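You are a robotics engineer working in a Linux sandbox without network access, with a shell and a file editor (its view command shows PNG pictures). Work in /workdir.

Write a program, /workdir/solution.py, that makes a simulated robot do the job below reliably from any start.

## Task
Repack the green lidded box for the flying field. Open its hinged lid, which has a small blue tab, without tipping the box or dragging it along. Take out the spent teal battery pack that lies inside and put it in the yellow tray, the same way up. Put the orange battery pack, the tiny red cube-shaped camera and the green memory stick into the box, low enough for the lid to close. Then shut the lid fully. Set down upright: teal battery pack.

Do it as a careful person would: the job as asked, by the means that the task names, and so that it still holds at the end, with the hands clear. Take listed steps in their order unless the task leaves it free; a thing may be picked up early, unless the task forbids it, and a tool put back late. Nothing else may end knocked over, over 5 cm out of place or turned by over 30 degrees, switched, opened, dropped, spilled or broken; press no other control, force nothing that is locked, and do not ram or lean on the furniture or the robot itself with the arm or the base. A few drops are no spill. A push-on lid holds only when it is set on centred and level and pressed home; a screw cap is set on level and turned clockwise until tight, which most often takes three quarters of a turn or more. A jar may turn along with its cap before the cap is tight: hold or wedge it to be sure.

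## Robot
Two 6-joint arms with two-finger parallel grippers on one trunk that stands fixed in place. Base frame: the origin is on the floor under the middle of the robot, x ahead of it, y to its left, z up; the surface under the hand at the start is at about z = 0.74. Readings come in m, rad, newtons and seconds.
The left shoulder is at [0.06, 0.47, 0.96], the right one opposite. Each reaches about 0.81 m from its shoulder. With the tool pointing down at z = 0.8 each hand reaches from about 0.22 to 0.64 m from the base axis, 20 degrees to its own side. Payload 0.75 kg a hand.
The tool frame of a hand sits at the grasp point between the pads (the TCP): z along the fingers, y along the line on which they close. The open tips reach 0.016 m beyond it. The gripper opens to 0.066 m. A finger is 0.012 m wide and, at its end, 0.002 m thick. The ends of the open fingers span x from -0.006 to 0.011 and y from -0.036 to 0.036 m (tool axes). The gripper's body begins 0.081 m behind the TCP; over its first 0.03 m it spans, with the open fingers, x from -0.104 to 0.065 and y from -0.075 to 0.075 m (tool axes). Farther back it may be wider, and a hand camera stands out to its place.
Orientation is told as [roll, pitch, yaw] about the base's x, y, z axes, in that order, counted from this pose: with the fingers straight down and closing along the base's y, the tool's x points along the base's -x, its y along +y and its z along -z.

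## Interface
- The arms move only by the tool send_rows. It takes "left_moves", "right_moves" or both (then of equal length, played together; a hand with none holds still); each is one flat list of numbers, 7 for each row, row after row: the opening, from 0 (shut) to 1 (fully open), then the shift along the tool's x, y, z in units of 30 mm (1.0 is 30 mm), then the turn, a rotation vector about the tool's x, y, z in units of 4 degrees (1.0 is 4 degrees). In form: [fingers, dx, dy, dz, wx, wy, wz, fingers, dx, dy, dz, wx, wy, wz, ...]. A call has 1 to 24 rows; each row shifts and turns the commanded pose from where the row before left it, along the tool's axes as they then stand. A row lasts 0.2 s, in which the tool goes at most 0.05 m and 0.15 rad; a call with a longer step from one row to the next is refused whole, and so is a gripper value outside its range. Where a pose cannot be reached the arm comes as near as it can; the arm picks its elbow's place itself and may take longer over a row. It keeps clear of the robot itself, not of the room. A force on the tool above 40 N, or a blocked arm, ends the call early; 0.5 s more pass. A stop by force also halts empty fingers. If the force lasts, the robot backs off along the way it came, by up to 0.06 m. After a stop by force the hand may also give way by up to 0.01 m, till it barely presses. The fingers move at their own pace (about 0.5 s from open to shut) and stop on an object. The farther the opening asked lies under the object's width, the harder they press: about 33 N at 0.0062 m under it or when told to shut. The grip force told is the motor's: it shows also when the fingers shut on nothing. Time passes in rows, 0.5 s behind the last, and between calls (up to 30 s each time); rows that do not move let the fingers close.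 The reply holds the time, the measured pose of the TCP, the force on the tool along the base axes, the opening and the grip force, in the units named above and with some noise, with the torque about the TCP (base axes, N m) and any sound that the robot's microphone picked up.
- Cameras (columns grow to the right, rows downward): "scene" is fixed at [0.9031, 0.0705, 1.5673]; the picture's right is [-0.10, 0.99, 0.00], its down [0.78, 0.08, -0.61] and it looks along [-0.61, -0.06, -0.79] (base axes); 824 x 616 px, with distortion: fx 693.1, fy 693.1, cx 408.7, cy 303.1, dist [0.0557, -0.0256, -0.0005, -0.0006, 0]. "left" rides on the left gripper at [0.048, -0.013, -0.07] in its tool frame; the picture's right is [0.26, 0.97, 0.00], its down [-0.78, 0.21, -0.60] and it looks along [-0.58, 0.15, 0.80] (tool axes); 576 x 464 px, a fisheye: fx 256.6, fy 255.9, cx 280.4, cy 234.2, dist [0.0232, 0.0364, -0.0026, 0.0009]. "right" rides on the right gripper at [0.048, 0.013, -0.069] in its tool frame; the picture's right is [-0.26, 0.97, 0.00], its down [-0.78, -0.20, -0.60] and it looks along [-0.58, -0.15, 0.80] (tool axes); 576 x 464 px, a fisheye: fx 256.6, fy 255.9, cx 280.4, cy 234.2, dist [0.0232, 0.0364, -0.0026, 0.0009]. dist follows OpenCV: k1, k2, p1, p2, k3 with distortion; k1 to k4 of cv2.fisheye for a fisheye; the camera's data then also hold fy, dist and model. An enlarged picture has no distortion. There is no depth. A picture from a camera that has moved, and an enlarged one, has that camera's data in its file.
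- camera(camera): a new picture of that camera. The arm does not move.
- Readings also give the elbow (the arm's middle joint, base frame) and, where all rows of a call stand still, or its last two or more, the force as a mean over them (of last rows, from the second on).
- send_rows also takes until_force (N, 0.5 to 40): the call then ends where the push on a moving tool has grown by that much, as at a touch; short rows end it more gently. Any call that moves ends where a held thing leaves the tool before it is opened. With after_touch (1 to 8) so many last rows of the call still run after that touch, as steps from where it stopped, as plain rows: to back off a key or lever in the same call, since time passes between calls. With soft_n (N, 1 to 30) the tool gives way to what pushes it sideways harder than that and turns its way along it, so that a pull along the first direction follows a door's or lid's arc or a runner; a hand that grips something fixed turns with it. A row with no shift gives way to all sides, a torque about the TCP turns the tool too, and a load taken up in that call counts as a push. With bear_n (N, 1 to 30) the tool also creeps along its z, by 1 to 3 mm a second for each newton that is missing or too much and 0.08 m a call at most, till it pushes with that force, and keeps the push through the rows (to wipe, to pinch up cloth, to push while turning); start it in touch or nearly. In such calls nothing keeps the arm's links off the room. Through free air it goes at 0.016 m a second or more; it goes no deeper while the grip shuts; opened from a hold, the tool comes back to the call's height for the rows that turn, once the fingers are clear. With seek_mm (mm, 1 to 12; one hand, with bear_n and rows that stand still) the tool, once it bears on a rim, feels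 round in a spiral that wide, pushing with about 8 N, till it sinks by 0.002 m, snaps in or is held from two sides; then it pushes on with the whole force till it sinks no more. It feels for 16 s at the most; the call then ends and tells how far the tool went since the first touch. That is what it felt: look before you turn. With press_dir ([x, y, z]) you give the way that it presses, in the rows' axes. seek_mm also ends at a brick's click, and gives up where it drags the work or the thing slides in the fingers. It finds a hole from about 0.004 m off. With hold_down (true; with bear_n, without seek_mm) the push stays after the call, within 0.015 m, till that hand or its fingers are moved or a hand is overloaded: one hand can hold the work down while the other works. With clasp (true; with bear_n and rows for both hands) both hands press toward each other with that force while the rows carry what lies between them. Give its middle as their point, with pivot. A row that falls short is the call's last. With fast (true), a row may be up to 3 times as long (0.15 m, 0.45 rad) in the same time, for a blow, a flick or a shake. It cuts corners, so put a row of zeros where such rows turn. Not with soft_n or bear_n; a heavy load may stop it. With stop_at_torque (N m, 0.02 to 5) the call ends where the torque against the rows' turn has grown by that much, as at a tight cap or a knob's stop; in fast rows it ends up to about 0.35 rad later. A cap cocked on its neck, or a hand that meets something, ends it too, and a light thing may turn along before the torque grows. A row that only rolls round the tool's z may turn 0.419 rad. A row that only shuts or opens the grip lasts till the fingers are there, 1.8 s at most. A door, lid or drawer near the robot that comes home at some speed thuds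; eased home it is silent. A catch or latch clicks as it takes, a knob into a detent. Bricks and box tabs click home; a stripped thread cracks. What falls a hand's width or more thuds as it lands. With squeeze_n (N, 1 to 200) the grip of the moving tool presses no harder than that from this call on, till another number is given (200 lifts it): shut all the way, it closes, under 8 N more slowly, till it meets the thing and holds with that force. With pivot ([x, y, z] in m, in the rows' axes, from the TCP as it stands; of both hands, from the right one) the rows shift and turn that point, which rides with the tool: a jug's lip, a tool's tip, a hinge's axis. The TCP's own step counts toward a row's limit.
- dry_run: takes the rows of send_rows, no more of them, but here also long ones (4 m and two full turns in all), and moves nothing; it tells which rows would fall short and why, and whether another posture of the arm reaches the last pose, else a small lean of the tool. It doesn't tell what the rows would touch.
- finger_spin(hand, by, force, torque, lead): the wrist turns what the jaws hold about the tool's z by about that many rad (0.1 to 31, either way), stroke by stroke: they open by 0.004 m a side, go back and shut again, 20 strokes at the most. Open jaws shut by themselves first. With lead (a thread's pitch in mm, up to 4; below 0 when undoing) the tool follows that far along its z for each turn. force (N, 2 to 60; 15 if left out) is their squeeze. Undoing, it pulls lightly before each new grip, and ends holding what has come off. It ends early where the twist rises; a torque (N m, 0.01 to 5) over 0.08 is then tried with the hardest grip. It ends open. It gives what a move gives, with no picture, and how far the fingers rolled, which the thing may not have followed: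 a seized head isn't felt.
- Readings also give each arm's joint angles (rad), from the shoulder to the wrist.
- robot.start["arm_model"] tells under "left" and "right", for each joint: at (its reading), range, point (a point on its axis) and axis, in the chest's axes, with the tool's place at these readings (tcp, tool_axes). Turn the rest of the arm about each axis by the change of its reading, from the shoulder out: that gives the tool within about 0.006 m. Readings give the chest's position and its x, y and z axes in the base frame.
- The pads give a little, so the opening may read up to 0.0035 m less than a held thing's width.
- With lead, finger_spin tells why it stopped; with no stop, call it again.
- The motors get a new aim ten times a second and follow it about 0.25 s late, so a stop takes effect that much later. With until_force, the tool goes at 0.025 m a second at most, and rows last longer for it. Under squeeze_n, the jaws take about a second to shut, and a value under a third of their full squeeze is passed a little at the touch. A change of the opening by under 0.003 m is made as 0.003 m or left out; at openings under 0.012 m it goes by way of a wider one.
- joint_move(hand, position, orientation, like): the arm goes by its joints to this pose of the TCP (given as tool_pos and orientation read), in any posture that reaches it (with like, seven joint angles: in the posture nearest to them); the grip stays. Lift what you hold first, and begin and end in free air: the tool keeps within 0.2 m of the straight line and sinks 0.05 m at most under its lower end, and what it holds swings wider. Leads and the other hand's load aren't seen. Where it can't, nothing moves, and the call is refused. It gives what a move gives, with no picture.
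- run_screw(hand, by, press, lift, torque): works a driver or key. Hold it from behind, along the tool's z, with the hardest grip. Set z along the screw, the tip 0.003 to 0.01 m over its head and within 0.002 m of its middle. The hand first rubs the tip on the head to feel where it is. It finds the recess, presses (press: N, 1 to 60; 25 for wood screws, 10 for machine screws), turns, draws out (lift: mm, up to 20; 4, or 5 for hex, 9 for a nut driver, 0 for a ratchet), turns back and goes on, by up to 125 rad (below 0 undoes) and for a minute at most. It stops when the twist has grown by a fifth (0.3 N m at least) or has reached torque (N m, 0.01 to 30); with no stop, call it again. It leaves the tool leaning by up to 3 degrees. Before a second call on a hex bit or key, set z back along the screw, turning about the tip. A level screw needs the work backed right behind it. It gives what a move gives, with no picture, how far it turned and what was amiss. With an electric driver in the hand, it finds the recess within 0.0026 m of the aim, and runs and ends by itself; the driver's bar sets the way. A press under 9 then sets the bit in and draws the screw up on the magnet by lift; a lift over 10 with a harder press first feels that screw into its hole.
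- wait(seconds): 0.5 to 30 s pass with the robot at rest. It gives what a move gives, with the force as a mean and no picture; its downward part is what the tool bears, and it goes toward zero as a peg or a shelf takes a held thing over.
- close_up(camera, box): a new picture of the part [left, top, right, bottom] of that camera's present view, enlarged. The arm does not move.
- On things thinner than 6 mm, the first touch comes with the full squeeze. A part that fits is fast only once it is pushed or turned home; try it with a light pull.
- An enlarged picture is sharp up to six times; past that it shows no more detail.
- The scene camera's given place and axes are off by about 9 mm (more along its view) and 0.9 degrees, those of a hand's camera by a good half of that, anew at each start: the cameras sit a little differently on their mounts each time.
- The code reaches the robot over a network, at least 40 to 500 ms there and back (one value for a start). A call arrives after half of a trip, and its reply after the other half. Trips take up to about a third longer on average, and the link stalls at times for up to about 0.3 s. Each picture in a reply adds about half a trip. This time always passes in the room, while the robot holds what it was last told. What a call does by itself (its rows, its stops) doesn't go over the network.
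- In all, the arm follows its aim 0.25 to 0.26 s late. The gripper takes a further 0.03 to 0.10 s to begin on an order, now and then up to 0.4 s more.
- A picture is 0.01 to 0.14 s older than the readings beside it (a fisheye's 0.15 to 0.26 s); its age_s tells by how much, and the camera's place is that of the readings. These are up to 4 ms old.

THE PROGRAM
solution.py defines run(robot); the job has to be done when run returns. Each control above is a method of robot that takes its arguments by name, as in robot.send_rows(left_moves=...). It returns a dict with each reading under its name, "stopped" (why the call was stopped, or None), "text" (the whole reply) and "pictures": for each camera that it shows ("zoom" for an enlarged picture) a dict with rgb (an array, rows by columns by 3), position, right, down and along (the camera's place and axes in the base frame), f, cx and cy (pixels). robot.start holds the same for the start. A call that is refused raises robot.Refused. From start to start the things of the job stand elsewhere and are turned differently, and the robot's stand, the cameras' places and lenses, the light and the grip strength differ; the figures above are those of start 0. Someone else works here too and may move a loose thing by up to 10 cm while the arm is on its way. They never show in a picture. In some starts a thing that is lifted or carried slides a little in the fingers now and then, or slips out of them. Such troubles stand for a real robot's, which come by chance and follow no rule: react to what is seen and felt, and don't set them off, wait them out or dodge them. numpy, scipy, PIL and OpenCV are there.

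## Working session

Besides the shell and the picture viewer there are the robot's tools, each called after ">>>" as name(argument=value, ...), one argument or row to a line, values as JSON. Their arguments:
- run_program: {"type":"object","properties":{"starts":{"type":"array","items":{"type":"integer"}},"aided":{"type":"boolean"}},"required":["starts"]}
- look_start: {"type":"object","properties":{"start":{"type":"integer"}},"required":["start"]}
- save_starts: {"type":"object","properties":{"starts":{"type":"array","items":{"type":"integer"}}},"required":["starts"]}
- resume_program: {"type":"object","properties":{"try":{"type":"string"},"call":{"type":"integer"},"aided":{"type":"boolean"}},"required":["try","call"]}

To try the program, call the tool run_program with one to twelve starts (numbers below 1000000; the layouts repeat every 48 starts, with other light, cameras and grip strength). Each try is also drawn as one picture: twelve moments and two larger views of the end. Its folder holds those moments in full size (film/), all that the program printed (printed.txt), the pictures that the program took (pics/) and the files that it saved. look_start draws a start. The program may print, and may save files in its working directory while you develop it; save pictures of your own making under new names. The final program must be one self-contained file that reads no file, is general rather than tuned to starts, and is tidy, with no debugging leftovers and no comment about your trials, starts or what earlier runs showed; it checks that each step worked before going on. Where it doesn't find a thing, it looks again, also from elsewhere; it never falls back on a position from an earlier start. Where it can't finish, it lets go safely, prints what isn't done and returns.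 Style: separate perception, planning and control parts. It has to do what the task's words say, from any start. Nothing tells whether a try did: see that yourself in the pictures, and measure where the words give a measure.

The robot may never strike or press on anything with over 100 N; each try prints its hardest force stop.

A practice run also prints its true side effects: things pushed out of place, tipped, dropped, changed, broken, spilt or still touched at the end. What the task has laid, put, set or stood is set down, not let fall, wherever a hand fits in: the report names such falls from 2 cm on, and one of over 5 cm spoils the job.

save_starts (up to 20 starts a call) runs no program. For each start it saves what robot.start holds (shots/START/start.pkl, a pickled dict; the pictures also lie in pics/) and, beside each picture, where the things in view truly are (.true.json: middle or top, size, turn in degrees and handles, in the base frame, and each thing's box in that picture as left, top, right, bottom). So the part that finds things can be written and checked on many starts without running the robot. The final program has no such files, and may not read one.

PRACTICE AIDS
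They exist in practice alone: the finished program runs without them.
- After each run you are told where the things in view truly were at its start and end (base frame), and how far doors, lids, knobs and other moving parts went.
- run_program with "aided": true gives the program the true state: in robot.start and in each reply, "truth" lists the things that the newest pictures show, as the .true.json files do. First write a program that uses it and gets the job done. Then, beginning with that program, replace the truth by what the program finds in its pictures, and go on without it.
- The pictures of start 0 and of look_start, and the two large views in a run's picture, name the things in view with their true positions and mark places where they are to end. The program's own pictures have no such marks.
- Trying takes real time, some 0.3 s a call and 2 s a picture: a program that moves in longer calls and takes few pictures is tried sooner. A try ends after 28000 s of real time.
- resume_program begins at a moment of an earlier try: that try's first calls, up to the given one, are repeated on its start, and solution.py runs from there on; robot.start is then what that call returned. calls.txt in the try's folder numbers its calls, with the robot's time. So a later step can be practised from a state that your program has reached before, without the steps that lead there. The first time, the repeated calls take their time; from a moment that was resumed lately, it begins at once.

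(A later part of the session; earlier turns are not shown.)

```bash
cd /workdir && ls -la . src dev && wc -l src/*.py && cat src/a_geometry.py
```

```text
.:
total 48
drwxr-xr-x  9 agent agent 4096 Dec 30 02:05 .
drwxr-xr-x 22 root  root  4096 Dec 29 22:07 ..
drwxr-xr-x  3 agent agent 4096 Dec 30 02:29 dev
-rw-r--r--  1 agent agent  443 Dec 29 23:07 mont.py
drwxr-xr-x  2 agent agent 4096 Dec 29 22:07 pics
drwxr-xr-x 34 agent agent 4096 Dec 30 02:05 runs
drwxr-xr-x 50 agent agent 4096 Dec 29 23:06 shots
-rw-r--r--  1 agent agent  792 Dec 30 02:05 solution.py
drwxr-xr-x  2 agent agent 4096 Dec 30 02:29 src
drwxr-xr-x  3 agent agent 4096 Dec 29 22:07 start0
-rw-r--r--  1 agent agent  796 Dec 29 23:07 summ.py
drwxr-xr-x  2 agent agent 4096 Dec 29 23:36 v

dev:
total 160
drwxr-xr-x 3 agent agent 4096 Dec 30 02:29 .
drwxr-xr-x 9 agent agent 4096 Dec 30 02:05 ..
drwxr-xr-x 2 agent agent 4096 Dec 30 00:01 __pycache__
-rw-r--r-- 1 agent agent 1357 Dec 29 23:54 cal.pkl
-rw-r--r-- 1 agent agent 2233 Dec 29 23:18 cal.py
-rw-r--r-- 1 agent agent 2016 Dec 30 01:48 catch_run.py
-rw-r--r-- 1 agent agent  572 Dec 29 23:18 chk.py
-rw-r--r-- 1 agent agent 3083 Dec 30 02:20 dbg.py
-rw-r--r-- 1 agent agent 1686 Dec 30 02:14 ex.py
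-rw-r--r-- 1 agent agent  975 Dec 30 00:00 exp.py
-rw-r--r-- 1 agent agent 3738 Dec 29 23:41 fing.py
-rw-r--r-- 1 agent agent 2223 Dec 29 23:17 fitlib.py
-rw-r--r-- 1 agent agent 2282 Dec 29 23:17 geo.py
-rw-r--r-- 1 agent agent 1042 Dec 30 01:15 hyst.py
-rw-r--r-- 1 agent agent  705 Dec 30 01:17 hyst2.py
-rw-r--r-- 1 agent agent  964 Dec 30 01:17 hyst3.py
-rw-r--r-- 1 agent agent 1088 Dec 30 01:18 hyst4.py
-rw-r--r-- 1 agent agent 1638 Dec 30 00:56 hyst_run.py
-rw-r--r-- 1 agent agent  949 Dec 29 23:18 kin.py
-rw-r--r-- 1 agent agent  783 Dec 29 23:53 kp.py
-rw-r--r-- 1 agent agent 3693 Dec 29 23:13 lib.py
-rw-r--r-- 1 agent agent 1166 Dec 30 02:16 load.py
-rw-r--r-- 1 agent agent 2540 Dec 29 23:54 mkcal.py
-rw-r--r-- 1 agent agent  718 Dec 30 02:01 mp.py
-rw-r--r-- 1 agent agent  582 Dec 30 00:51 mv.py
-rw-r--r-- 1 agent agent 7362 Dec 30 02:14 old_control.py
-rw-r--r-- 1 agent agent 5421 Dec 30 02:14 old_geometry.py
-rw-r--r-- 1 agent agent  861 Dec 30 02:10 plan48.py
-rw-r--r-- 1 agent agent  550 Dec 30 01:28 t.py
-rw-r--r-- 1 agent agent 1538 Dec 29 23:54 tarm.py
-rw-r--r-- 1 agent agent 1269 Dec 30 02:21 tc.py
-rw-r--r-- 1 agent agent  932 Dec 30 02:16 tp.py
-rw-r--r-- 1 agent agent 2406 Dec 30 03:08 tpl.py
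-rw-r--r-- 1 agent agent  375 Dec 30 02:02 tru.py
-rw-r--r-- 1 agent agent  664 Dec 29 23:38 vf.py
-rw-r--r-- 1 agent agent  945 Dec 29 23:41 vf2.py
-rw-r--r-- 1 agent agent 4910 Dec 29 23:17 x005.pkl

src:
total 84
drwxr-xr-x 2 agent agent  4096 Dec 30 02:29 .
drwxr-xr-x 9 agent agent  4096 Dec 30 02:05 ..
-rw-r--r-- 1 agent agent  8519 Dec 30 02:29 a_geometry.py
-rw-r--r-- 1 agent agent 29602 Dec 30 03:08 b_perception.py
-rw-r--r-- 1 agent agent 22217 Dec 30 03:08 c_planning.py
-rw-r--r-- 1 agent agent  7362 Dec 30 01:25 x_control.py
  198 src/a_geometry.py
  544 src/b_perception.py
  403 src/c_planning.py
  158 src/x_control.py
 1303 total
import numpy as np
import cv2
from scipy import ndimage
from scipy.spatial.transform import Rotation

# ----------------------------------------------------------------------------
# Geometry
# ----------------------------------------------------------------------------

X, Y, Z = np.eye(3)
DOWN = np.diag([-1.0, 1.0, -1.0])
rad = np.radians


def unit(v):
    v = np.asarray(v, float)
    return v / (np.linalg.norm(v, axis=-1, keepdims=True) + 1e-12)


def turn(vector):
    """Rotation matrix of a rotation vector."""
    return Rotation.from_rotvec(np.asarray(vector, float)).as_matrix()


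def turn_vector(matrix):
    return Rotation.from_matrix(matrix).as_rotvec()


def about(axis, angle):
    """Rotation matrices about the base axis number `axis`, for any array of angles."""
    angle = np.asarray(angle, float)
    i, j = (axis + 1) % 3, (axis + 2) % 3
    m = np.zeros(angle.shape + (3, 3))
    m[..., axis, axis] = 1.0
    m[..., i, i] = m[..., j, j] = np.cos(angle)
    m[..., j, i] = np.sin(angle)
    m[..., i, j] = -m[..., j, i]
    return m


def rot_x(angle):
    return about(0, angle)


def rot_y(angle):
    return about(1, angle)


def rot_z(angle):
    return about(2, angle)


def wrap(angle, period=2 * np.pi):
    return (angle + period / 2) % period - period / 2


def frame(z_axis, y_hint):
    """Tool axes with the given z and a y as near to the hint as can be."""
    z = unit(z_axis)
    y = unit(y_hint - z * (z @ y_hint))
    return np.column_stack([np.cross(y, z), y, z])


def block(low, high):
    """The corners of an upright block."""
    return np.array([[x, y, z] for x in (low[0], high[0]) for y in (low[1], high[1]) for z in (low[2], high[2])])


def rounded(half_x, half_y, radius, z):
    """The corners of a level rectangle with rounded corners."""
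    return np.array([[sx * (half_x - radius * (1 - np.cos(a))), sy * (half_y - radius * (1 - np.sin(a))), z]
                     for sx in (-1, 1) for sy in (-1, 1) for a in np.linspace(0, np.pi / 2, 4)])


def grid(*choices):
    """All combinations of the choices, as one flat array for each."""
    return [values.ravel() for values in np.meshgrid(*choices, indexing="ij")]


class Kinematics:
    """Nominal model of one arm. Joints: waist, shoulder, elbow, forearm roll, wrist pitch, wrist roll."""

    REAL = [0, 1, 3, 4, 5, 6]

    def __init__(self, start, side):
        model = start["arm_model"][side]
        mirror = np.sign(model["axis"][0][2])
        self.signs = np.array([mirror, 1, 1, mirror, 1, mirror])
        shoulder, elbow, wrist = (np.array(model["point"][i]) for i in (1, 3, 5))
        self.shoulder = shoulder + start["chest position"]
        self.upper = np.linalg.norm(elbow - shoulder)
        self.fore = np.linalg.norm(wrist - elbow)
        self.hand = np.linalg.norm(np.array(model["tcp"]) - wrist)
        heading = rot_z(mirror * model["at"][0]) @ X
        self.crook = np.arctan2((elbow - shoulder) @ heading, (elbow - shoulder)[2]) - model["at"][1]
        self.low, self.high = np.array(model["range"], float)[self.REAL].T

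    def from_reading(self, angles):
        return np.array(angles)[self.REAL] * self.signs

    def to_reading(self, q):
        return [float(v) for v in np.insert(q * self.signs, 2, 0.0)]

    def links(self, q):
        """Elbow, wrist, TCP, tool axes and joint axes, for any array of joint vectors."""
        q = np.asarray(q, float)
        waist = rot_z(q[..., 0])
        elbow = self.shoulder + self.upper * (waist @ rot_y(q[..., 1] + self.crook))[..., 2]
        fore = waist @ rot_y(q[..., 1] + q[..., 2]) @ rot_z(q[..., 3])
        wrist = elbow + self.fore * fore[..., 2]
        tool = fore @ rot_y(q[..., 4]) @ rot_z(q[..., 5])
        axes = np.stack([waist[..., 2], waist[..., 1], waist[..., 1], fore[..., 2], fore[..., 1], tool[..., 2]], -2)
        return elbow, wrist, wrist + self.hand * tool[..., 2], tool, axes

    def pose(self, q):
        return self.links(q)[2:4]

    def jacobian(self, q):
        elbow, wrist, tcp, _, axes = self.links(q)
        pivots = np.array([self.shoulder, self.shoulder, elbow, wrist, wrist, wrist])
        return np.vstack([np.cross(axes, tcp - pivots).T, axes.T])

    def weight(self, q):
        """Rough torque (N m) of the arm's own weight about each joint."""
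        elbow, wrist, _, tool, axes = self.links(q)
        hand = wrist + 0.08 * tool[..., 2] - 0.01 * tool[..., 0]
        masses = [(1, 0.8, (self.shoulder + elbow) / 2), (2, 0.8, (elbow + wrist) / 2), (5, 0.9, hand)]
        pivots = [self.shoulder, self.shoulder, elbow, wrist, wrist, wrist]
        torque = np.zeros(np.shape(q))
        for i in range(1, 6):
            lever = sum(mass * (centre - pivots[i]) for last, mass, centre in masses if last >= i)
            torque[..., i] = 9.8 * (lever[..., 0] * axes[..., i, 1] - lever[..., 1] * axes[..., i, 0])
        return torque

    def solve(self, position, tool):
        """Elbow-up, wrist-down joint vectors for any array of poses; NaN where out of reach."""
        reach = position - self.hand * tool[..., 2] - self.shoulder
        cosine = ((reach ** 2).sum(-1) - self.upper ** 2 - self.fore ** 2) / (2 * self.upper * self.fore)
        bend = np.arccos(np.where(abs(cosine) <= 1, cosine, np.nan))
        waist = np.arctan2(reach[..., 1], reach[..., 0])
        lift = np.arctan2(np.hypot(reach[..., 0], reach[..., 1]), reach[..., 2])
        lift = lift - np.arctan2(self.fore * np.sin(bend), self.upper + self.fore * cosine)
        m = np.swapaxes(rot_z(waist) @ rot_y(lift + bend), -1, -2) @ tool
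        return np.stack([waist, lift - self.crook, bend + self.crook, np.arctan2(m[..., 1, 2], m[..., 0, 2]),
                         np.arccos(np.clip(m[..., 2, 2], -1, 1)), np.arctan2(m[..., 2, 1], -m[..., 2, 0])], -1)


class ArmModel:
    """Where an arm truly is at given joint readings, by the errors that the pictures have shown so far."""

    OFFSET, FLEX, BASE, CAMERA = slice(0, 6), slice(6, 12), slice(12, 15), slice(15, 21)
    SPREAD = np.r_[[0.04] * 6, [0.006] * 6, [0.003] * 3, [0.0035] * 3, [0.007] * 3]

    def __init__(self, start, side):
        self.side, self.kin = side, Kinematics(start, side)
        self.errors = np.zeros(len(self.SPREAD))

    def joints(self, reply):
        """The joint readings, sharpened by the steadier reading of the tool's pose."""
        q = self.kin.from_reading(reply[self.side + "_joint angles"])
        position, tool = self.kin.pose(q)
        told = Rotation.from_euler("xyz", reply[self.side + "_orientation"]).as_matrix() @ DOWN
        miss = np.r_[reply[self.side + "_tool_pos"] - position, turn_vector(told @ tool.T)]
        jac = self.kin.jacobian(q)
        return q + jac.T @ np.linalg.solve(jac @ jac.T + np.diag([0.01] * 3 + [0.1] * 3), miss)

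    def bend(self, q):
        return self.errors[self.OFFSET] + self.errors[self.FLEX] * self.kin.weight(q)

    def links(self, q):
        """Elbow, wrist, TCP and tool axes, for any array of joint readings."""
        elbow, wrist, tcp, tool, _ = self.kin.links(q + self.bend(q))
        base = self.errors[self.BASE]
        return elbow + base, wrist + base, tcp + base, tool

    def pose(self, q):
        return self.links(q)[2:]

    def solve(self, position, tool):
        """Joint readings at which the tool has these poses; NaN where the arm cannot take one."""
        q = self.kin.solve(position - self.errors[self.BASE], tool)
        q = q - self.bend(q)
        within = np.all((q > self.kin.low + 0.04) & (q < self.kin.high - 0.04), -1) & (q[..., 4] > 0.15)
        return np.where(within[..., None], q, np.nan)

    def through(self, positions, tools):
        """Joint path through a run of poses, or None if the arm cannot follow them smoothly."""
        path = self.solve(positions, tools)
        return path if np.isfinite(path).all() and np.all(abs(np.diff(path, axis=0)) < 0.7) else None

    def line(self, q, position, tool=None, step=0.02):
        """Joint path from q on which the tool goes straight to a pose, or None if the arm cannot follow."""
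        begin, axes = self.pose(q)
        swing = np.zeros(3) if tool is None else turn_vector(tool @ axes.T)
        count = int(max(np.linalg.norm(position - begin), 0.2 * np.linalg.norm(swing)) / step - 1e-6) + 1
        shares = np.arange(1, count + 1)[:, None] / count
        path = self.through(begin + shares * (position - begin), turn(shares * swing) @ axes)
        return path if path is not None and np.all(abs(path[0] - q) < 0.7) else None
```

```bash
cd /workdir && cat src/c_planning.py
```

```text
# ----------------------------------------------------------------------------
# Planning
# ----------------------------------------------------------------------------

OPEN_WIDTH = 0.066
TIP = np.array([0.004, 0.0, 0.016])
LID_OPEN, LID_HALF_OPEN = rad(105), rad(50)


def filled(low, high, radius):
    """Balls (x, y, z, radius) that fill a block."""
    lines = [np.linspace(a + 0.75 * radius, b - 0.75 * radius, max(2, round((b - a) / (1.5 * radius))))
             for a, b in zip(low, high)]
    return np.column_stack(grid(*lines, [radius]))


HAND_BODY = np.vstack([filled([-0.024, -0.076, -0.112], [0.024, 0.076, -0.078], 0.013),
                       filled([0.024, -0.028, -0.09], [0.066, 0.028, -0.063], 0.013),
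                       filled([-0.122, -0.03, -0.15], [-0.03, 0.03, -0.098], 0.018),
                       [[-0.005, 0.0, z, 0.045] for z in (-0.135, -0.17, -0.2)]])


def hand_balls(width):
    """The hand at this opening as balls in the tool frame."""
    back, across, side = grid([0.0, 0.005, 0.011, 0.018, 0.027, 0.037, 0.048, 0.062, 0.076], [0, 0.5, 1], [-1, 1])
    radius = np.minimum(0.001 + 0.16 * back, 0.011)
    low, high = -0.001 - 0.42 * back + radius, 0.009 + 0.28 * back - radius
    x = np.maximum(low, -0.018) * (1 - across) + np.minimum(high, 0.018) * across
    fingers = np.column_stack([x, side * (width / 2 + np.minimum(0.24 * back, 0.013)), TIP[2] - back, radius])
    return np.vstack([fingers, HAND_BODY])


def arm_balls(model, path, local):
    """Centres of the balls of the hand (`local`) and the arm for each joint vector of a path, and their radii."""
    elbow, wrist, tcp, tool = model.links(np.reshape(path, (-1, 6)))
    hand = tcp[:, None] + local[:, :3] @ np.swapaxes(tool, 1, 2)
    fore, upper = np.linspace(elbow, wrist, 6, axis=1), np.linspace(elbow, model.kin.shoulder, 6, axis=1)[:, 1:3]
    return np.concatenate([hand, fore, upper], 1), np.r_[local[:, 3], [0.045] * 8]


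class Block:
    """An obstacle between two corners in a frame of its own; with `wall`, an open container."""

    def __init__(self, origin, axes, low, high, wall=None):
        self.middle, self.axes, self.wall = origin + axes @ np.add(low, high) / 2, axes, wall
        self.half = np.subtract(high, low) / 2
        self.extent = abs(axes) @ self.half

    def distance(self, points):
        beyond = abs((points - self.middle) @ self.axes) - self.half
        side = np.maximum(beyond[:, 0], beyond[:, 1])
        np.maximum(beyond, 0, out=beyond)
        if self.wall:
            beyond[:, 0] += np.maximum(-side - self.wall, 0)
        return np.sqrt(np.einsum("ij,ij->i", beyond, beyond))


class Obstacles:
    """What an arm must keep clear of: the table, the robot's stand, the things, clutter and the other arm."""

    NEAR = 0.04
    WHOLE_HAND = np.array([[0, 0, -0.02, 0.05], [0, 0, -0.09, 0.085], [-0.07, 0, -0.125, 0.07]])

    def __init__(self, things, clutter, postures):
        self.things, self.clutter, self.postures = things, clutter, postures
        self.blocks = [Block(np.zeros(3), np.eye(3), [-0.2, -0.6, 0.7], [0.182, 0.6, 0.835]),
                       Block(np.zeros(3), np.eye(3), [-0.12, -0.04, 0.8], [-0.02, 0.04, 1.8])]
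        for name, thing in things.items():
            x, y, z = thing.shape.size * [0.5, 0.5, 1]
            if name == "box":
                self.blocks += [Block(thing.hinge, thing.lid_axes, [-x, -0.161, 0], [x, 0.003, 0.004]),
                                Block(thing.hinge, thing.lid_axes, [-0.015, -0.172, -0.001], [0.015, -0.16, 0.005])]
                z = BOX_HEIGHT
            hollow = name == "tray" or name == "box" and thing.pose[3] > 0.5
            self.blocks.append(Block(thing.origin, thing.axes, [-x, -y, 0], [x, y, z], 0.004 if hollow else None))
        self.arms = {model: arm_balls(model, q, self.WHOLE_HAND) for model, q in postures.items()}

    def changed(self, **things):
        """The same with these things elsewhere, or (None) left out."""
        things = {name: thing for name, thing in {**self.things, **things}.items() if thing is not None}
        return Obstacles(things, self.clutter, self.postures)

    def with_lid(self, angle):
        box = self.things["box"]
        return self.changed(box=Placed(box.shape, [*box.pose[:3], angle]))

    def clearance(self, model, path, balls, sink=0.0):
        """For each joint vector the least gap to an obstacle (up to NEAR), and the least height over clutter.
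        The table counts as lower by `sink`."""
        centres, radii = arm_balls(model, path, balls)
        above = centres[..., 2] - radii - TABLE_Z
        gap = np.minimum((above + sink).min(1), self.NEAR)
        low, high = centres.min(0) - radii[:, None] - self.NEAR, centres.max(0) + radii[:, None] + self.NEAR
        for block in self.blocks:
            near = np.all((low < block.middle + block.extent) & (high > block.middle - block.extent), 1)
            if near.any():
                distance = block.distance(centres[:, near].reshape(-1, 3)).reshape(len(centres), -1)
                gap = np.minimum(gap, (distance - radii[near]).min(1))
        for other, ((spots,), sizes) in self.arms.items():
            for spot, size in zip(spots, sizes + 0.02) if other is not model else ():
                near = np.all((low < spot + size) & (high > spot - size), 1)
                if near.any():
                    gap = np.minimum(gap, (np.linalg.norm(centres[:, near] - spot, axis=2) - radii[near]).min(1) - size)
        heights = self.clutter.height_at(centres)
        return gap, np.where(heights > 0, above - heights, 1.0).min(1)

    def cost(self, model, path, balls, least=0.001):
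        """How awkward each joint vector is near the table: tight, over clutter, stretched or near a joint's limit.
        Infinite if it is out of reach or nearer than `least` to an obstacle."""
        path = np.reshape(path, (-1, 6))
        cost, usable = np.full(len(path), np.inf), np.flatnonzero(np.isfinite(path).all(1))
        if len(usable) > 30:
            usable = usable[self.clearance(model, path[usable], balls[::7], sink=0.016)[0] > least]
        if len(usable):
            q = path[usable]
            gap, over = self.clearance(model, q, balls, sink=0.016)
            span = np.linalg.norm(model.links(q)[1] - model.kin.shoulder, axis=1)
            strains = [(0.013 - gap) / 0.005, np.minimum(0.005 - over, 0.02) / 0.007, (span - 0.55) / 0.03,
                       (0.45 - q[:, 4]) / 0.2, (abs(q[:, 5]) - 2.7) / 0.3, (abs(q[:, 3]) - 1.5) / 0.5]
            cost[usable] = np.where((gap > least) & (span < 0.601), (np.maximum(strains, 0) ** 2).sum(0), np.inf)
        return cost


def joint_line(model, begin, end, step=0.012):
    """Joint vectors from begin (left out) to end, with the hand moving about `step` from one to the next."""
    travel = abs(end - begin) @ [0.55, 0.55, 0.4, 0.2, 0.2, 0.1]
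    return np.linspace(begin, end, int(travel / step / 1.5) + 2)[1:]


def route(obstacles, model, begin, end, balls):
    """Corners of a free joint path from begin to end, or None."""
    random = np.random.default_rng(0)
    ends = np.array([begin, end])
    end_gaps, end_overs = obstacles.clearance(model, ends, balls)
    positions, tools = model.pose(ends)

    def free(corners, margin, heed_clutter):
        path = np.vstack([joint_line(model, a, b) for a, b in zip([begin, *corners], corners)])
        gap, over = obstacles.clearance(model, path, balls)
        away = 0.25 * np.linalg.norm(model.pose(path)[0][:, None] - positions, axis=2)
        return (np.all(gap > np.minimum(margin, (end_gaps - 0.003 + away).min(1))) and
                (not heed_clutter or np.all(over > np.minimum(0.01, (end_overs - 0.01 + away).min(1)))))

    def retreats(index):
        shifts = [height * Z + back * unit((model.kin.shoulder - positions[index]) * [1, 1, 0]) + along * tools[index, :, 2]
                  for height, back, along in zip(*grid([0.0, 0.05, 0.12, 0.2], [0.0, 0.06, 0.15], [0.0, -0.05]))]
        found = model.solve(positions[index] + np.array(shifts), tools[index])
        return [q for q in found if np.all(abs(q - ends[index]) < 1.2)] or [ends[index]]

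    firsts, lasts = retreats(0), retreats(1)
    options = [[end]] + [[first, last, end] for first in firsts for last in lasts]
    for _ in range(120):
        first, last = firsts[random.integers(len(firsts))], lasts[random.integers(len(lasts))]
        middle = first + random.uniform(0, 1, 6) * (last - first) + random.normal(0, 0.25, 6) * [1, 1, 1, 0, 1, 0]
        if np.all((middle > model.kin.low + 0.1) & (middle < model.kin.high - 0.1)) and middle[4] > 0.3:
            options.append([first, middle, last, end])
    options.sort(key=lambda corners: np.linalg.norm(np.diff([begin, *corners], axis=0) * [3, 3, 2, 1, 1, 0.5], axis=1).sum())
    for margin, heed_clutter in ((0.025, True), (0.012, False)):
        for corners in options[:1] + options[1:40:3] + options[40::5]:
            if free(corners, margin, heed_clutter):
                return corners
    return None


def rest_joints(model):
    """A posture off to the arm's own side, out of the way of the other arm and the scene camera."""
    return np.array([-0.25 * np.sign(model.kin.shoulder[1]), -0.2, 1.75, 0.0, 1.5, 0.0])


def viewpoints(obstacles, model, target, distance, near):
    """Postures from which the hand's camera sees a point from about this distance, those like `near` first."""
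    heading, tilt, spin = grid(rad(np.arange(0, 360, 30)), rad([0, 15, 30, 45]), rad(np.arange(0, 360, 45)))
    tools = rot_z(heading) @ rot_y(tilt) @ rot_z(spin) @ DOWN
    sight = tools @ unit([-0.15, 0.0, 1.0])
    q = model.solve(target - distance * sight - tools @ [0.048, 0.0, -0.07], tools)
    cost = obstacles.cost(model, q, hand_balls(OPEN_WIDTH), least=0.03) + (tilt / rad(35)) ** 2
    cost += np.nan_to_num(((q - near) ** 2).sum(1))
    return [q[i] for i in np.argsort(cost) if np.isfinite(cost[i])]


def way_out(obstacles, model, q, height, loads):
    """The best straight path up and away from q, and its cost, for a hand that is each of `loads` (balls) on it."""
    position, tool = model.pose(q)
    best = None, np.inf
    for direction, price in ((unit(Z - tool[:, 2]), 0.0), (Z, 0.1), (-tool[:, 2], 0.2), (unit(0.5 * Z - tool[:, 2] + 0.4 * unit(model.kin.shoulder - position)), 0.5)):
        path = model.line(q, position + direction * height / direction[2], step=0.012) if price < best[1] else None
        if path is not None:
            cost = price + max(obstacles.cost(model, [q, *path], balls).max() for balls in loads)
            best = min(best, (np.vstack([q, path]), cost), key=lambda option: option[1])
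    return best


class Grip:
    """How a thing may be taken. Styles: height of the fingertips, play of the open jaws, price. The hand may
    lean across the thing or be skewed (degrees), and lie off its middle; it may be set down with a tilt."""

    def __init__(self, styles, leans, skews, offsets, tilts):
        self.styles, self.offsets = np.array(styles), offsets
        self.leans, self.skews, self.tilts = (sorted({*angles, *np.negative(angles)}) for angles in (leans, skews, tilts))


GRIPS = {
    "teal pack": Grip([(0.018, 0.022, 0), (0.026, 0.014, 1.5)], [0, 8], [0, 12, 24, 36], [0, -0.015, 0.015], [0]),
    "orange pack": Grip([(0.013, 0.022, 0), (0.016, 0.012, 1), (0.025, 0.01, 3)],
                        [0, 6, 12], [0, 12, 24], [0, -0.015, 0.015], [0, 10]),
    "camera": Grip([(0.003, 0.018, 0), (0.006, 0.01, 1.2)], [0, 8, 16, 24], [0, 12], [0], [0, 12, 24]),
    "stick": Grip([(0.0012, 0.016, 0), (0.0012, 0.009, 1.2)], [0, 6, 12], [0, 12, 24, 36], [0, -0.008, 0.008], [0, 10, 20]),
}


class Grasp:
    """A thing's place in the hand, and the path up from where the hand takes it."""

    def __init__(self, name, model, choice, opening, origin, axes):
        self.name, self.model, self.choice, self.opening = name, model, choice, opening
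        self.origin, self.axes, self.width = origin, axes, SHAPES[name].size[1]
        x, y, z = SHAPES[name].size * [0.5, 0.5, 1]
        points = np.column_stack(grid(np.linspace(-x, x, 7), [-y, 0, y], [0, z / 2, z]))
        self.balls = np.vstack([hand_balls(self.width), np.c_[origin + points @ axes.T, np.zeros(len(points))]])
        self.path, self.cost = None, np.inf

    def thing(self, q, floor):
        """The thing as it stands when the hand lets go of it at q."""
        position, tool = self.model.pose(q)
        heading = tool @ self.axes[:, 0]
        pose = [*(position + tool @ self.origin)[:2], np.arctan2(heading[1], heading[0]), 0.0]
        return Placed(SHAPES[self.name], pose, floor)


def lift_height(floor):
    """Out of the box a thing has to rise over the rim; from the table a little less will do."""
    return BOX_HEIGHT + 0.02 if floor > TABLE_Z + TRAY_FLOOR else 0.06


def cheapest(obstacles, model, q, prices, balls, least, count=500):
    """Indices of the usable joint vectors among those of lowest price, with their whole cost, best first."""
    reached = np.flatnonzero(np.isfinite(q).all(1) & np.isfinite(prices))
    reached = reached[np.argsort(prices[reached])]
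    indices, costs = np.zeros(0, int), np.zeros(0)
    for first in range(0, len(reached), count):
        batch = reached[first:first + count]
        if len(costs) > 40 and np.sort(costs)[40] < prices[batch[0]]:
            break
        cost = prices[batch] + obstacles.cost(model, q[batch], balls, least)
        indices, costs = np.r_[indices, batch[np.isfinite(cost)]], np.r_[costs, cost[np.isfinite(cost)]]
    return indices[np.argsort(costs)], np.sort(costs)


def grasps(obstacles, name, model, like=None):
    """The best way for this arm to take a thing at each pitch of the hand, best first; with `like`,
    that grasp alone if it still fits."""
    thing, grip = obstacles.things[name], GRIPS[name]
    choices = np.array(grid([0, 180], np.arange(-50, 51, 10), grip.leans, grip.skews, grip.offsets,
                            range(len(grip.styles)))) if like is None else like.choice[:, None]
    flip, pitch, lean, skew, offset, style = choices
    tip_height, play, price = grip.styles[style.astype(int)].T
    price = price + (pitch / 40) ** 2 + (1.7 * lean / max(grip.leans)) ** 2 + (skew / 18) ** 2 + (offset / 0.016) ** 2
    axes = rot_z(thing.pose[2] + rad(skew))
    tools = axes @ rot_x(rad(lean)) @ rot_y(rad(pitch)) @ rot_z(rad(flip)) @ DOWN
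    width = thing.shape.size[1] / np.cos(rad(skew)) + 0.012 * np.tan(rad(abs(skew)))
    opening = np.minimum(np.round((width + play) / 0.002) * 0.002, OPEN_WIDTH)
    height = tip_height + 0.005 * abs(tools[:, 2, 0]) + opening / 2 * abs(tools[:, 2, 1])
    middles = thing.point(offset[:, None] * X)
    positions = middles + height[:, None] * Z - tools @ TIP
    q = model.solve(positions, tools)
    others, cost = obstacles.changed(**{name: None}), price.copy()
    for value in np.unique(opening):
        cost[opening == value] += others.cost(model, q[opening == value], hand_balls(value))
    found, tries = {}, {}
    for i in np.argsort(cost)[:np.isfinite(cost).sum()]:
        kind = flip[i], pitch[i]
        tries[kind] = tries.get(kind, 0) + 1
        if tries[kind] > 4 or kind in found and found[kind].cost < cost[i] + 1:
            continue
        origin = middles[i] - offset[i] * axes[i, :, 0] - positions[i]
        grasp = Grasp(name, model, choices[:, i], opening[i], origin @ tools[i], tools[i].T @ axes[i])
        grasp.path, rest = way_out(others, model, q[i], lift_height(thing.floor), [hand_balls(opening[i]), grasp.balls])
        grasp.cost = price[i] + rest
        if grasp.cost < (found[kind].cost if kind in found else np.inf):
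            found[kind] = grasp
    return sorted(found.values(), key=lambda grasp: grasp.cost)


class Spots:
    """Places where a thing may be set down: points on one floor, yaws, and a price for each."""

    def __init__(self, points, yaws, prices, upright=False):
        self.points, self.yaws, self.prices, self.upright = points, yaws, prices, upright
        self.floor = points[0, 2]


def spots_in_tray(tray):
    x, y, yaw = grid([0, -0.01, 0.01], [0, -0.01, 0.01], rad(np.arange(0, 360, 15)))
    points = tray.point(np.c_[x, y, 0 * x + TRAY_FLOOR])
    return Spots(points, tray.pose[2] + yaw, (x ** 2 + y ** 2) / 0.012 ** 2 + np.sin(yaw) ** 2, upright=True)


def spots_in_box(box, name, waiting, shoulders):
    """While other things are `waiting`, a spot costs by the share of the floor within easy reach that it takes up."""
    x, y = grid(np.linspace(-0.09, 0.09, 13), np.linspace(-0.054, 0.054, 7))
    points = box.point(np.c_[x, y, 0 * x + BOX_FLOOR])
    front = min(shoulders, key=lambda shoulder: box.local(shoulder)[1])
    ease = np.clip((0.69 - np.linalg.norm((points - front)[:, :2], axis=1)) / 0.08, 0.01, 1)
    taken = np.exp(-(np.linalg.norm(points[:, None] - points, axis=2) / (SHAPES[name].size[0] / 2 + 0.025)) ** 2)
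    index, yaw = grid(range(len(points)), rad(np.arange(0, 360, 15)))
    price = 12 * min(waiting, 2) * (taken @ ease) / ease.sum()
    return Spots(points[index], box.pose[2] + yaw, price[index] - price.min() + 0.2 * np.sin(2 * yaw) ** 2)


def spots_on_table(obstacles, name, shoulder):
    """Bare places with room round them where a thing lies handy for the arm at this shoulder."""
    clutter, size = obstacles.clutter, SHAPES[name].size
    bare = ndimage.binary_closing(clutter.bare & (clutter.heights == 0), iterations=2)
    points = clutter.feet[::3, ::3][ndimage.distance_transform_edt(bare)[::3, ::3] * clutter.CELL > size[1] / 2]
    room = points[:, 0] - 0.17
    for other, thing in obstacles.things.items():
        if other != name:
            beyond = np.maximum(abs(thing.local(points)[:, :2]) - thing.shape.size[:2] / 2, 0)
            room = np.minimum(room, np.linalg.norm(beyond, axis=1))
    reach = points - shoulder
    price = (np.maximum(np.hypot(reach[:, 0], reach[:, 1]) - 0.52, 0) / 0.04) ** 2
    price += (np.maximum(0.065 - room, 0) / 0.015) ** 2 + (points[:, 1] / 0.15) ** 2
    index, yaw = grid(np.argsort(price)[:70], rad(np.arange(0, 360, 15)))
    askew = np.sin(yaw - np.arctan2(reach[index, 1], reach[index, 0])) ** 2
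    return Spots(points[index], yaw, price[index] + 2 * askew, upright=True)


def placings(obstacles, grasp, spots, count=1):
    """The best ways to set a held thing down, each as the path up from there and its cost."""
    model, others, size = grasp.model, obstacles.changed(**{grasp.name: None}), SHAPES[grasp.name].size
    index, tilt = grid(range(len(spots.yaws)), rad([0] if spots.upright else GRIPS[grasp.name].tilts))
    tools = rot_z(spots.yaws[index]) @ rot_y(tilt) @ grasp.axes.T
    foot = SHAPES[grasp.name].parts[0].high[0] * abs(np.sin(tilt))
    q = model.solve(spots.points[index] + foot[:, None] * Z - tools @ grasp.origin, tools)
    loads = [grasp.balls, hand_balls(release_width(grasp))]
    price = spots.prices[index] + (foot / 0.004) ** 2 + ((q[:, 5] - grasp.path[0, 5]) / 4) ** 2
    indices, _ = cheapest(others, model, q, price, np.vstack([loads[0][len(loads[1]):], loads[1]]), 0.004)
    found, used = [], []
    for i in indices[:30 * count]:
        if all(np.linalg.norm(spots.points[index[i]] - point) > 0.02 for point in used) or count == 1:
            path, rest = way_out(others, model, q[i], lift_height(spots.floor), loads)
            if path is not None:
                found.append((path, price[i] + rest))
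                used.append(spots.points[index[i]])
        if len(found) == count + 2:
            break
    return sorted(found, key=lambda placing: placing[1])[:count]


def release_width(grasp):
    return grasp.width + 0.011


class Transfer:
    """A grasp, and the spots to which it is to take a thing; `staged` if these are only on the way."""

    def __init__(self, grasp, spots, cost, staged=False):
        self.grasp, self.spots, self.cost, self.staged = grasp, spots, cost, staged


def direct_transfer(obstacles, options, spots_for):
    """Of these grasps, the one that serves best to take a thing and set it on one of the spots."""
    best = Transfer(None, None, np.inf)
    for grasp in sorted(options, key=lambda grasp: grasp.cost):
        if grasp.cost + 1.5 > best.cost:
            break
        spots = spots_for(grasp.model)
        for _, cost in placings(obstacles, grasp, spots):
            if grasp.cost + cost < best.cost:
                best = Transfer(grasp, spots, grasp.cost + cost)
    return best


def staged_transfer(obstacles, later, options, models, spots_for):
    """The best move of a thing to a spot on the table from which, among the `later` obstacles, it can go on."""
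    best = Transfer(None, None, np.inf)
    for second in sorted(models, key=lambda model: np.linalg.norm(spots_for(model).points - model.kin.shoulder, axis=1).mean()):
        if not options or best.grasp:
            break
        name = options[0].name
        first = direct_transfer(obstacles, options, lambda _: spots_on_table(obstacles, name, second.kin.shoulder))
        for path, cost in placings(obstacles, first.grasp, first.spots, 3) if first.grasp else []:
            thing = first.grasp.thing(path[0], TABLE_Z)
            then = later.changed(**{name: thing})
            cost += first.grasp.cost + direct_transfer(then, grasps(then, name, second), spots_for).cost
            if cost < best.cost:
                spot = Spots(thing.origin[None], thing.pose[2:3], np.zeros(1), upright=True)
                best = Transfer(first.grasp, spot, cost, staged=True)
            if best.cost < first.cost + 6:
                break
    return best


def best_transfer(obstacles, name, models, spots_for):
    """The next move that brings a thing to one of the spots: at one go or, where that is awkward, by a stage."""
    options = [grasp for model in models for grasp in grasps(obstacles, name, model)]
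    direct = direct_transfer(obstacles, options, spots_for)
    if direct.cost < 8 + min([grasp.cost for grasp in options], default=0):
        return direct
    staged = staged_transfer(obstacles, obstacles, options, models, spots_for)
    return staged if staged.cost + 4 < direct.cost else direct
```

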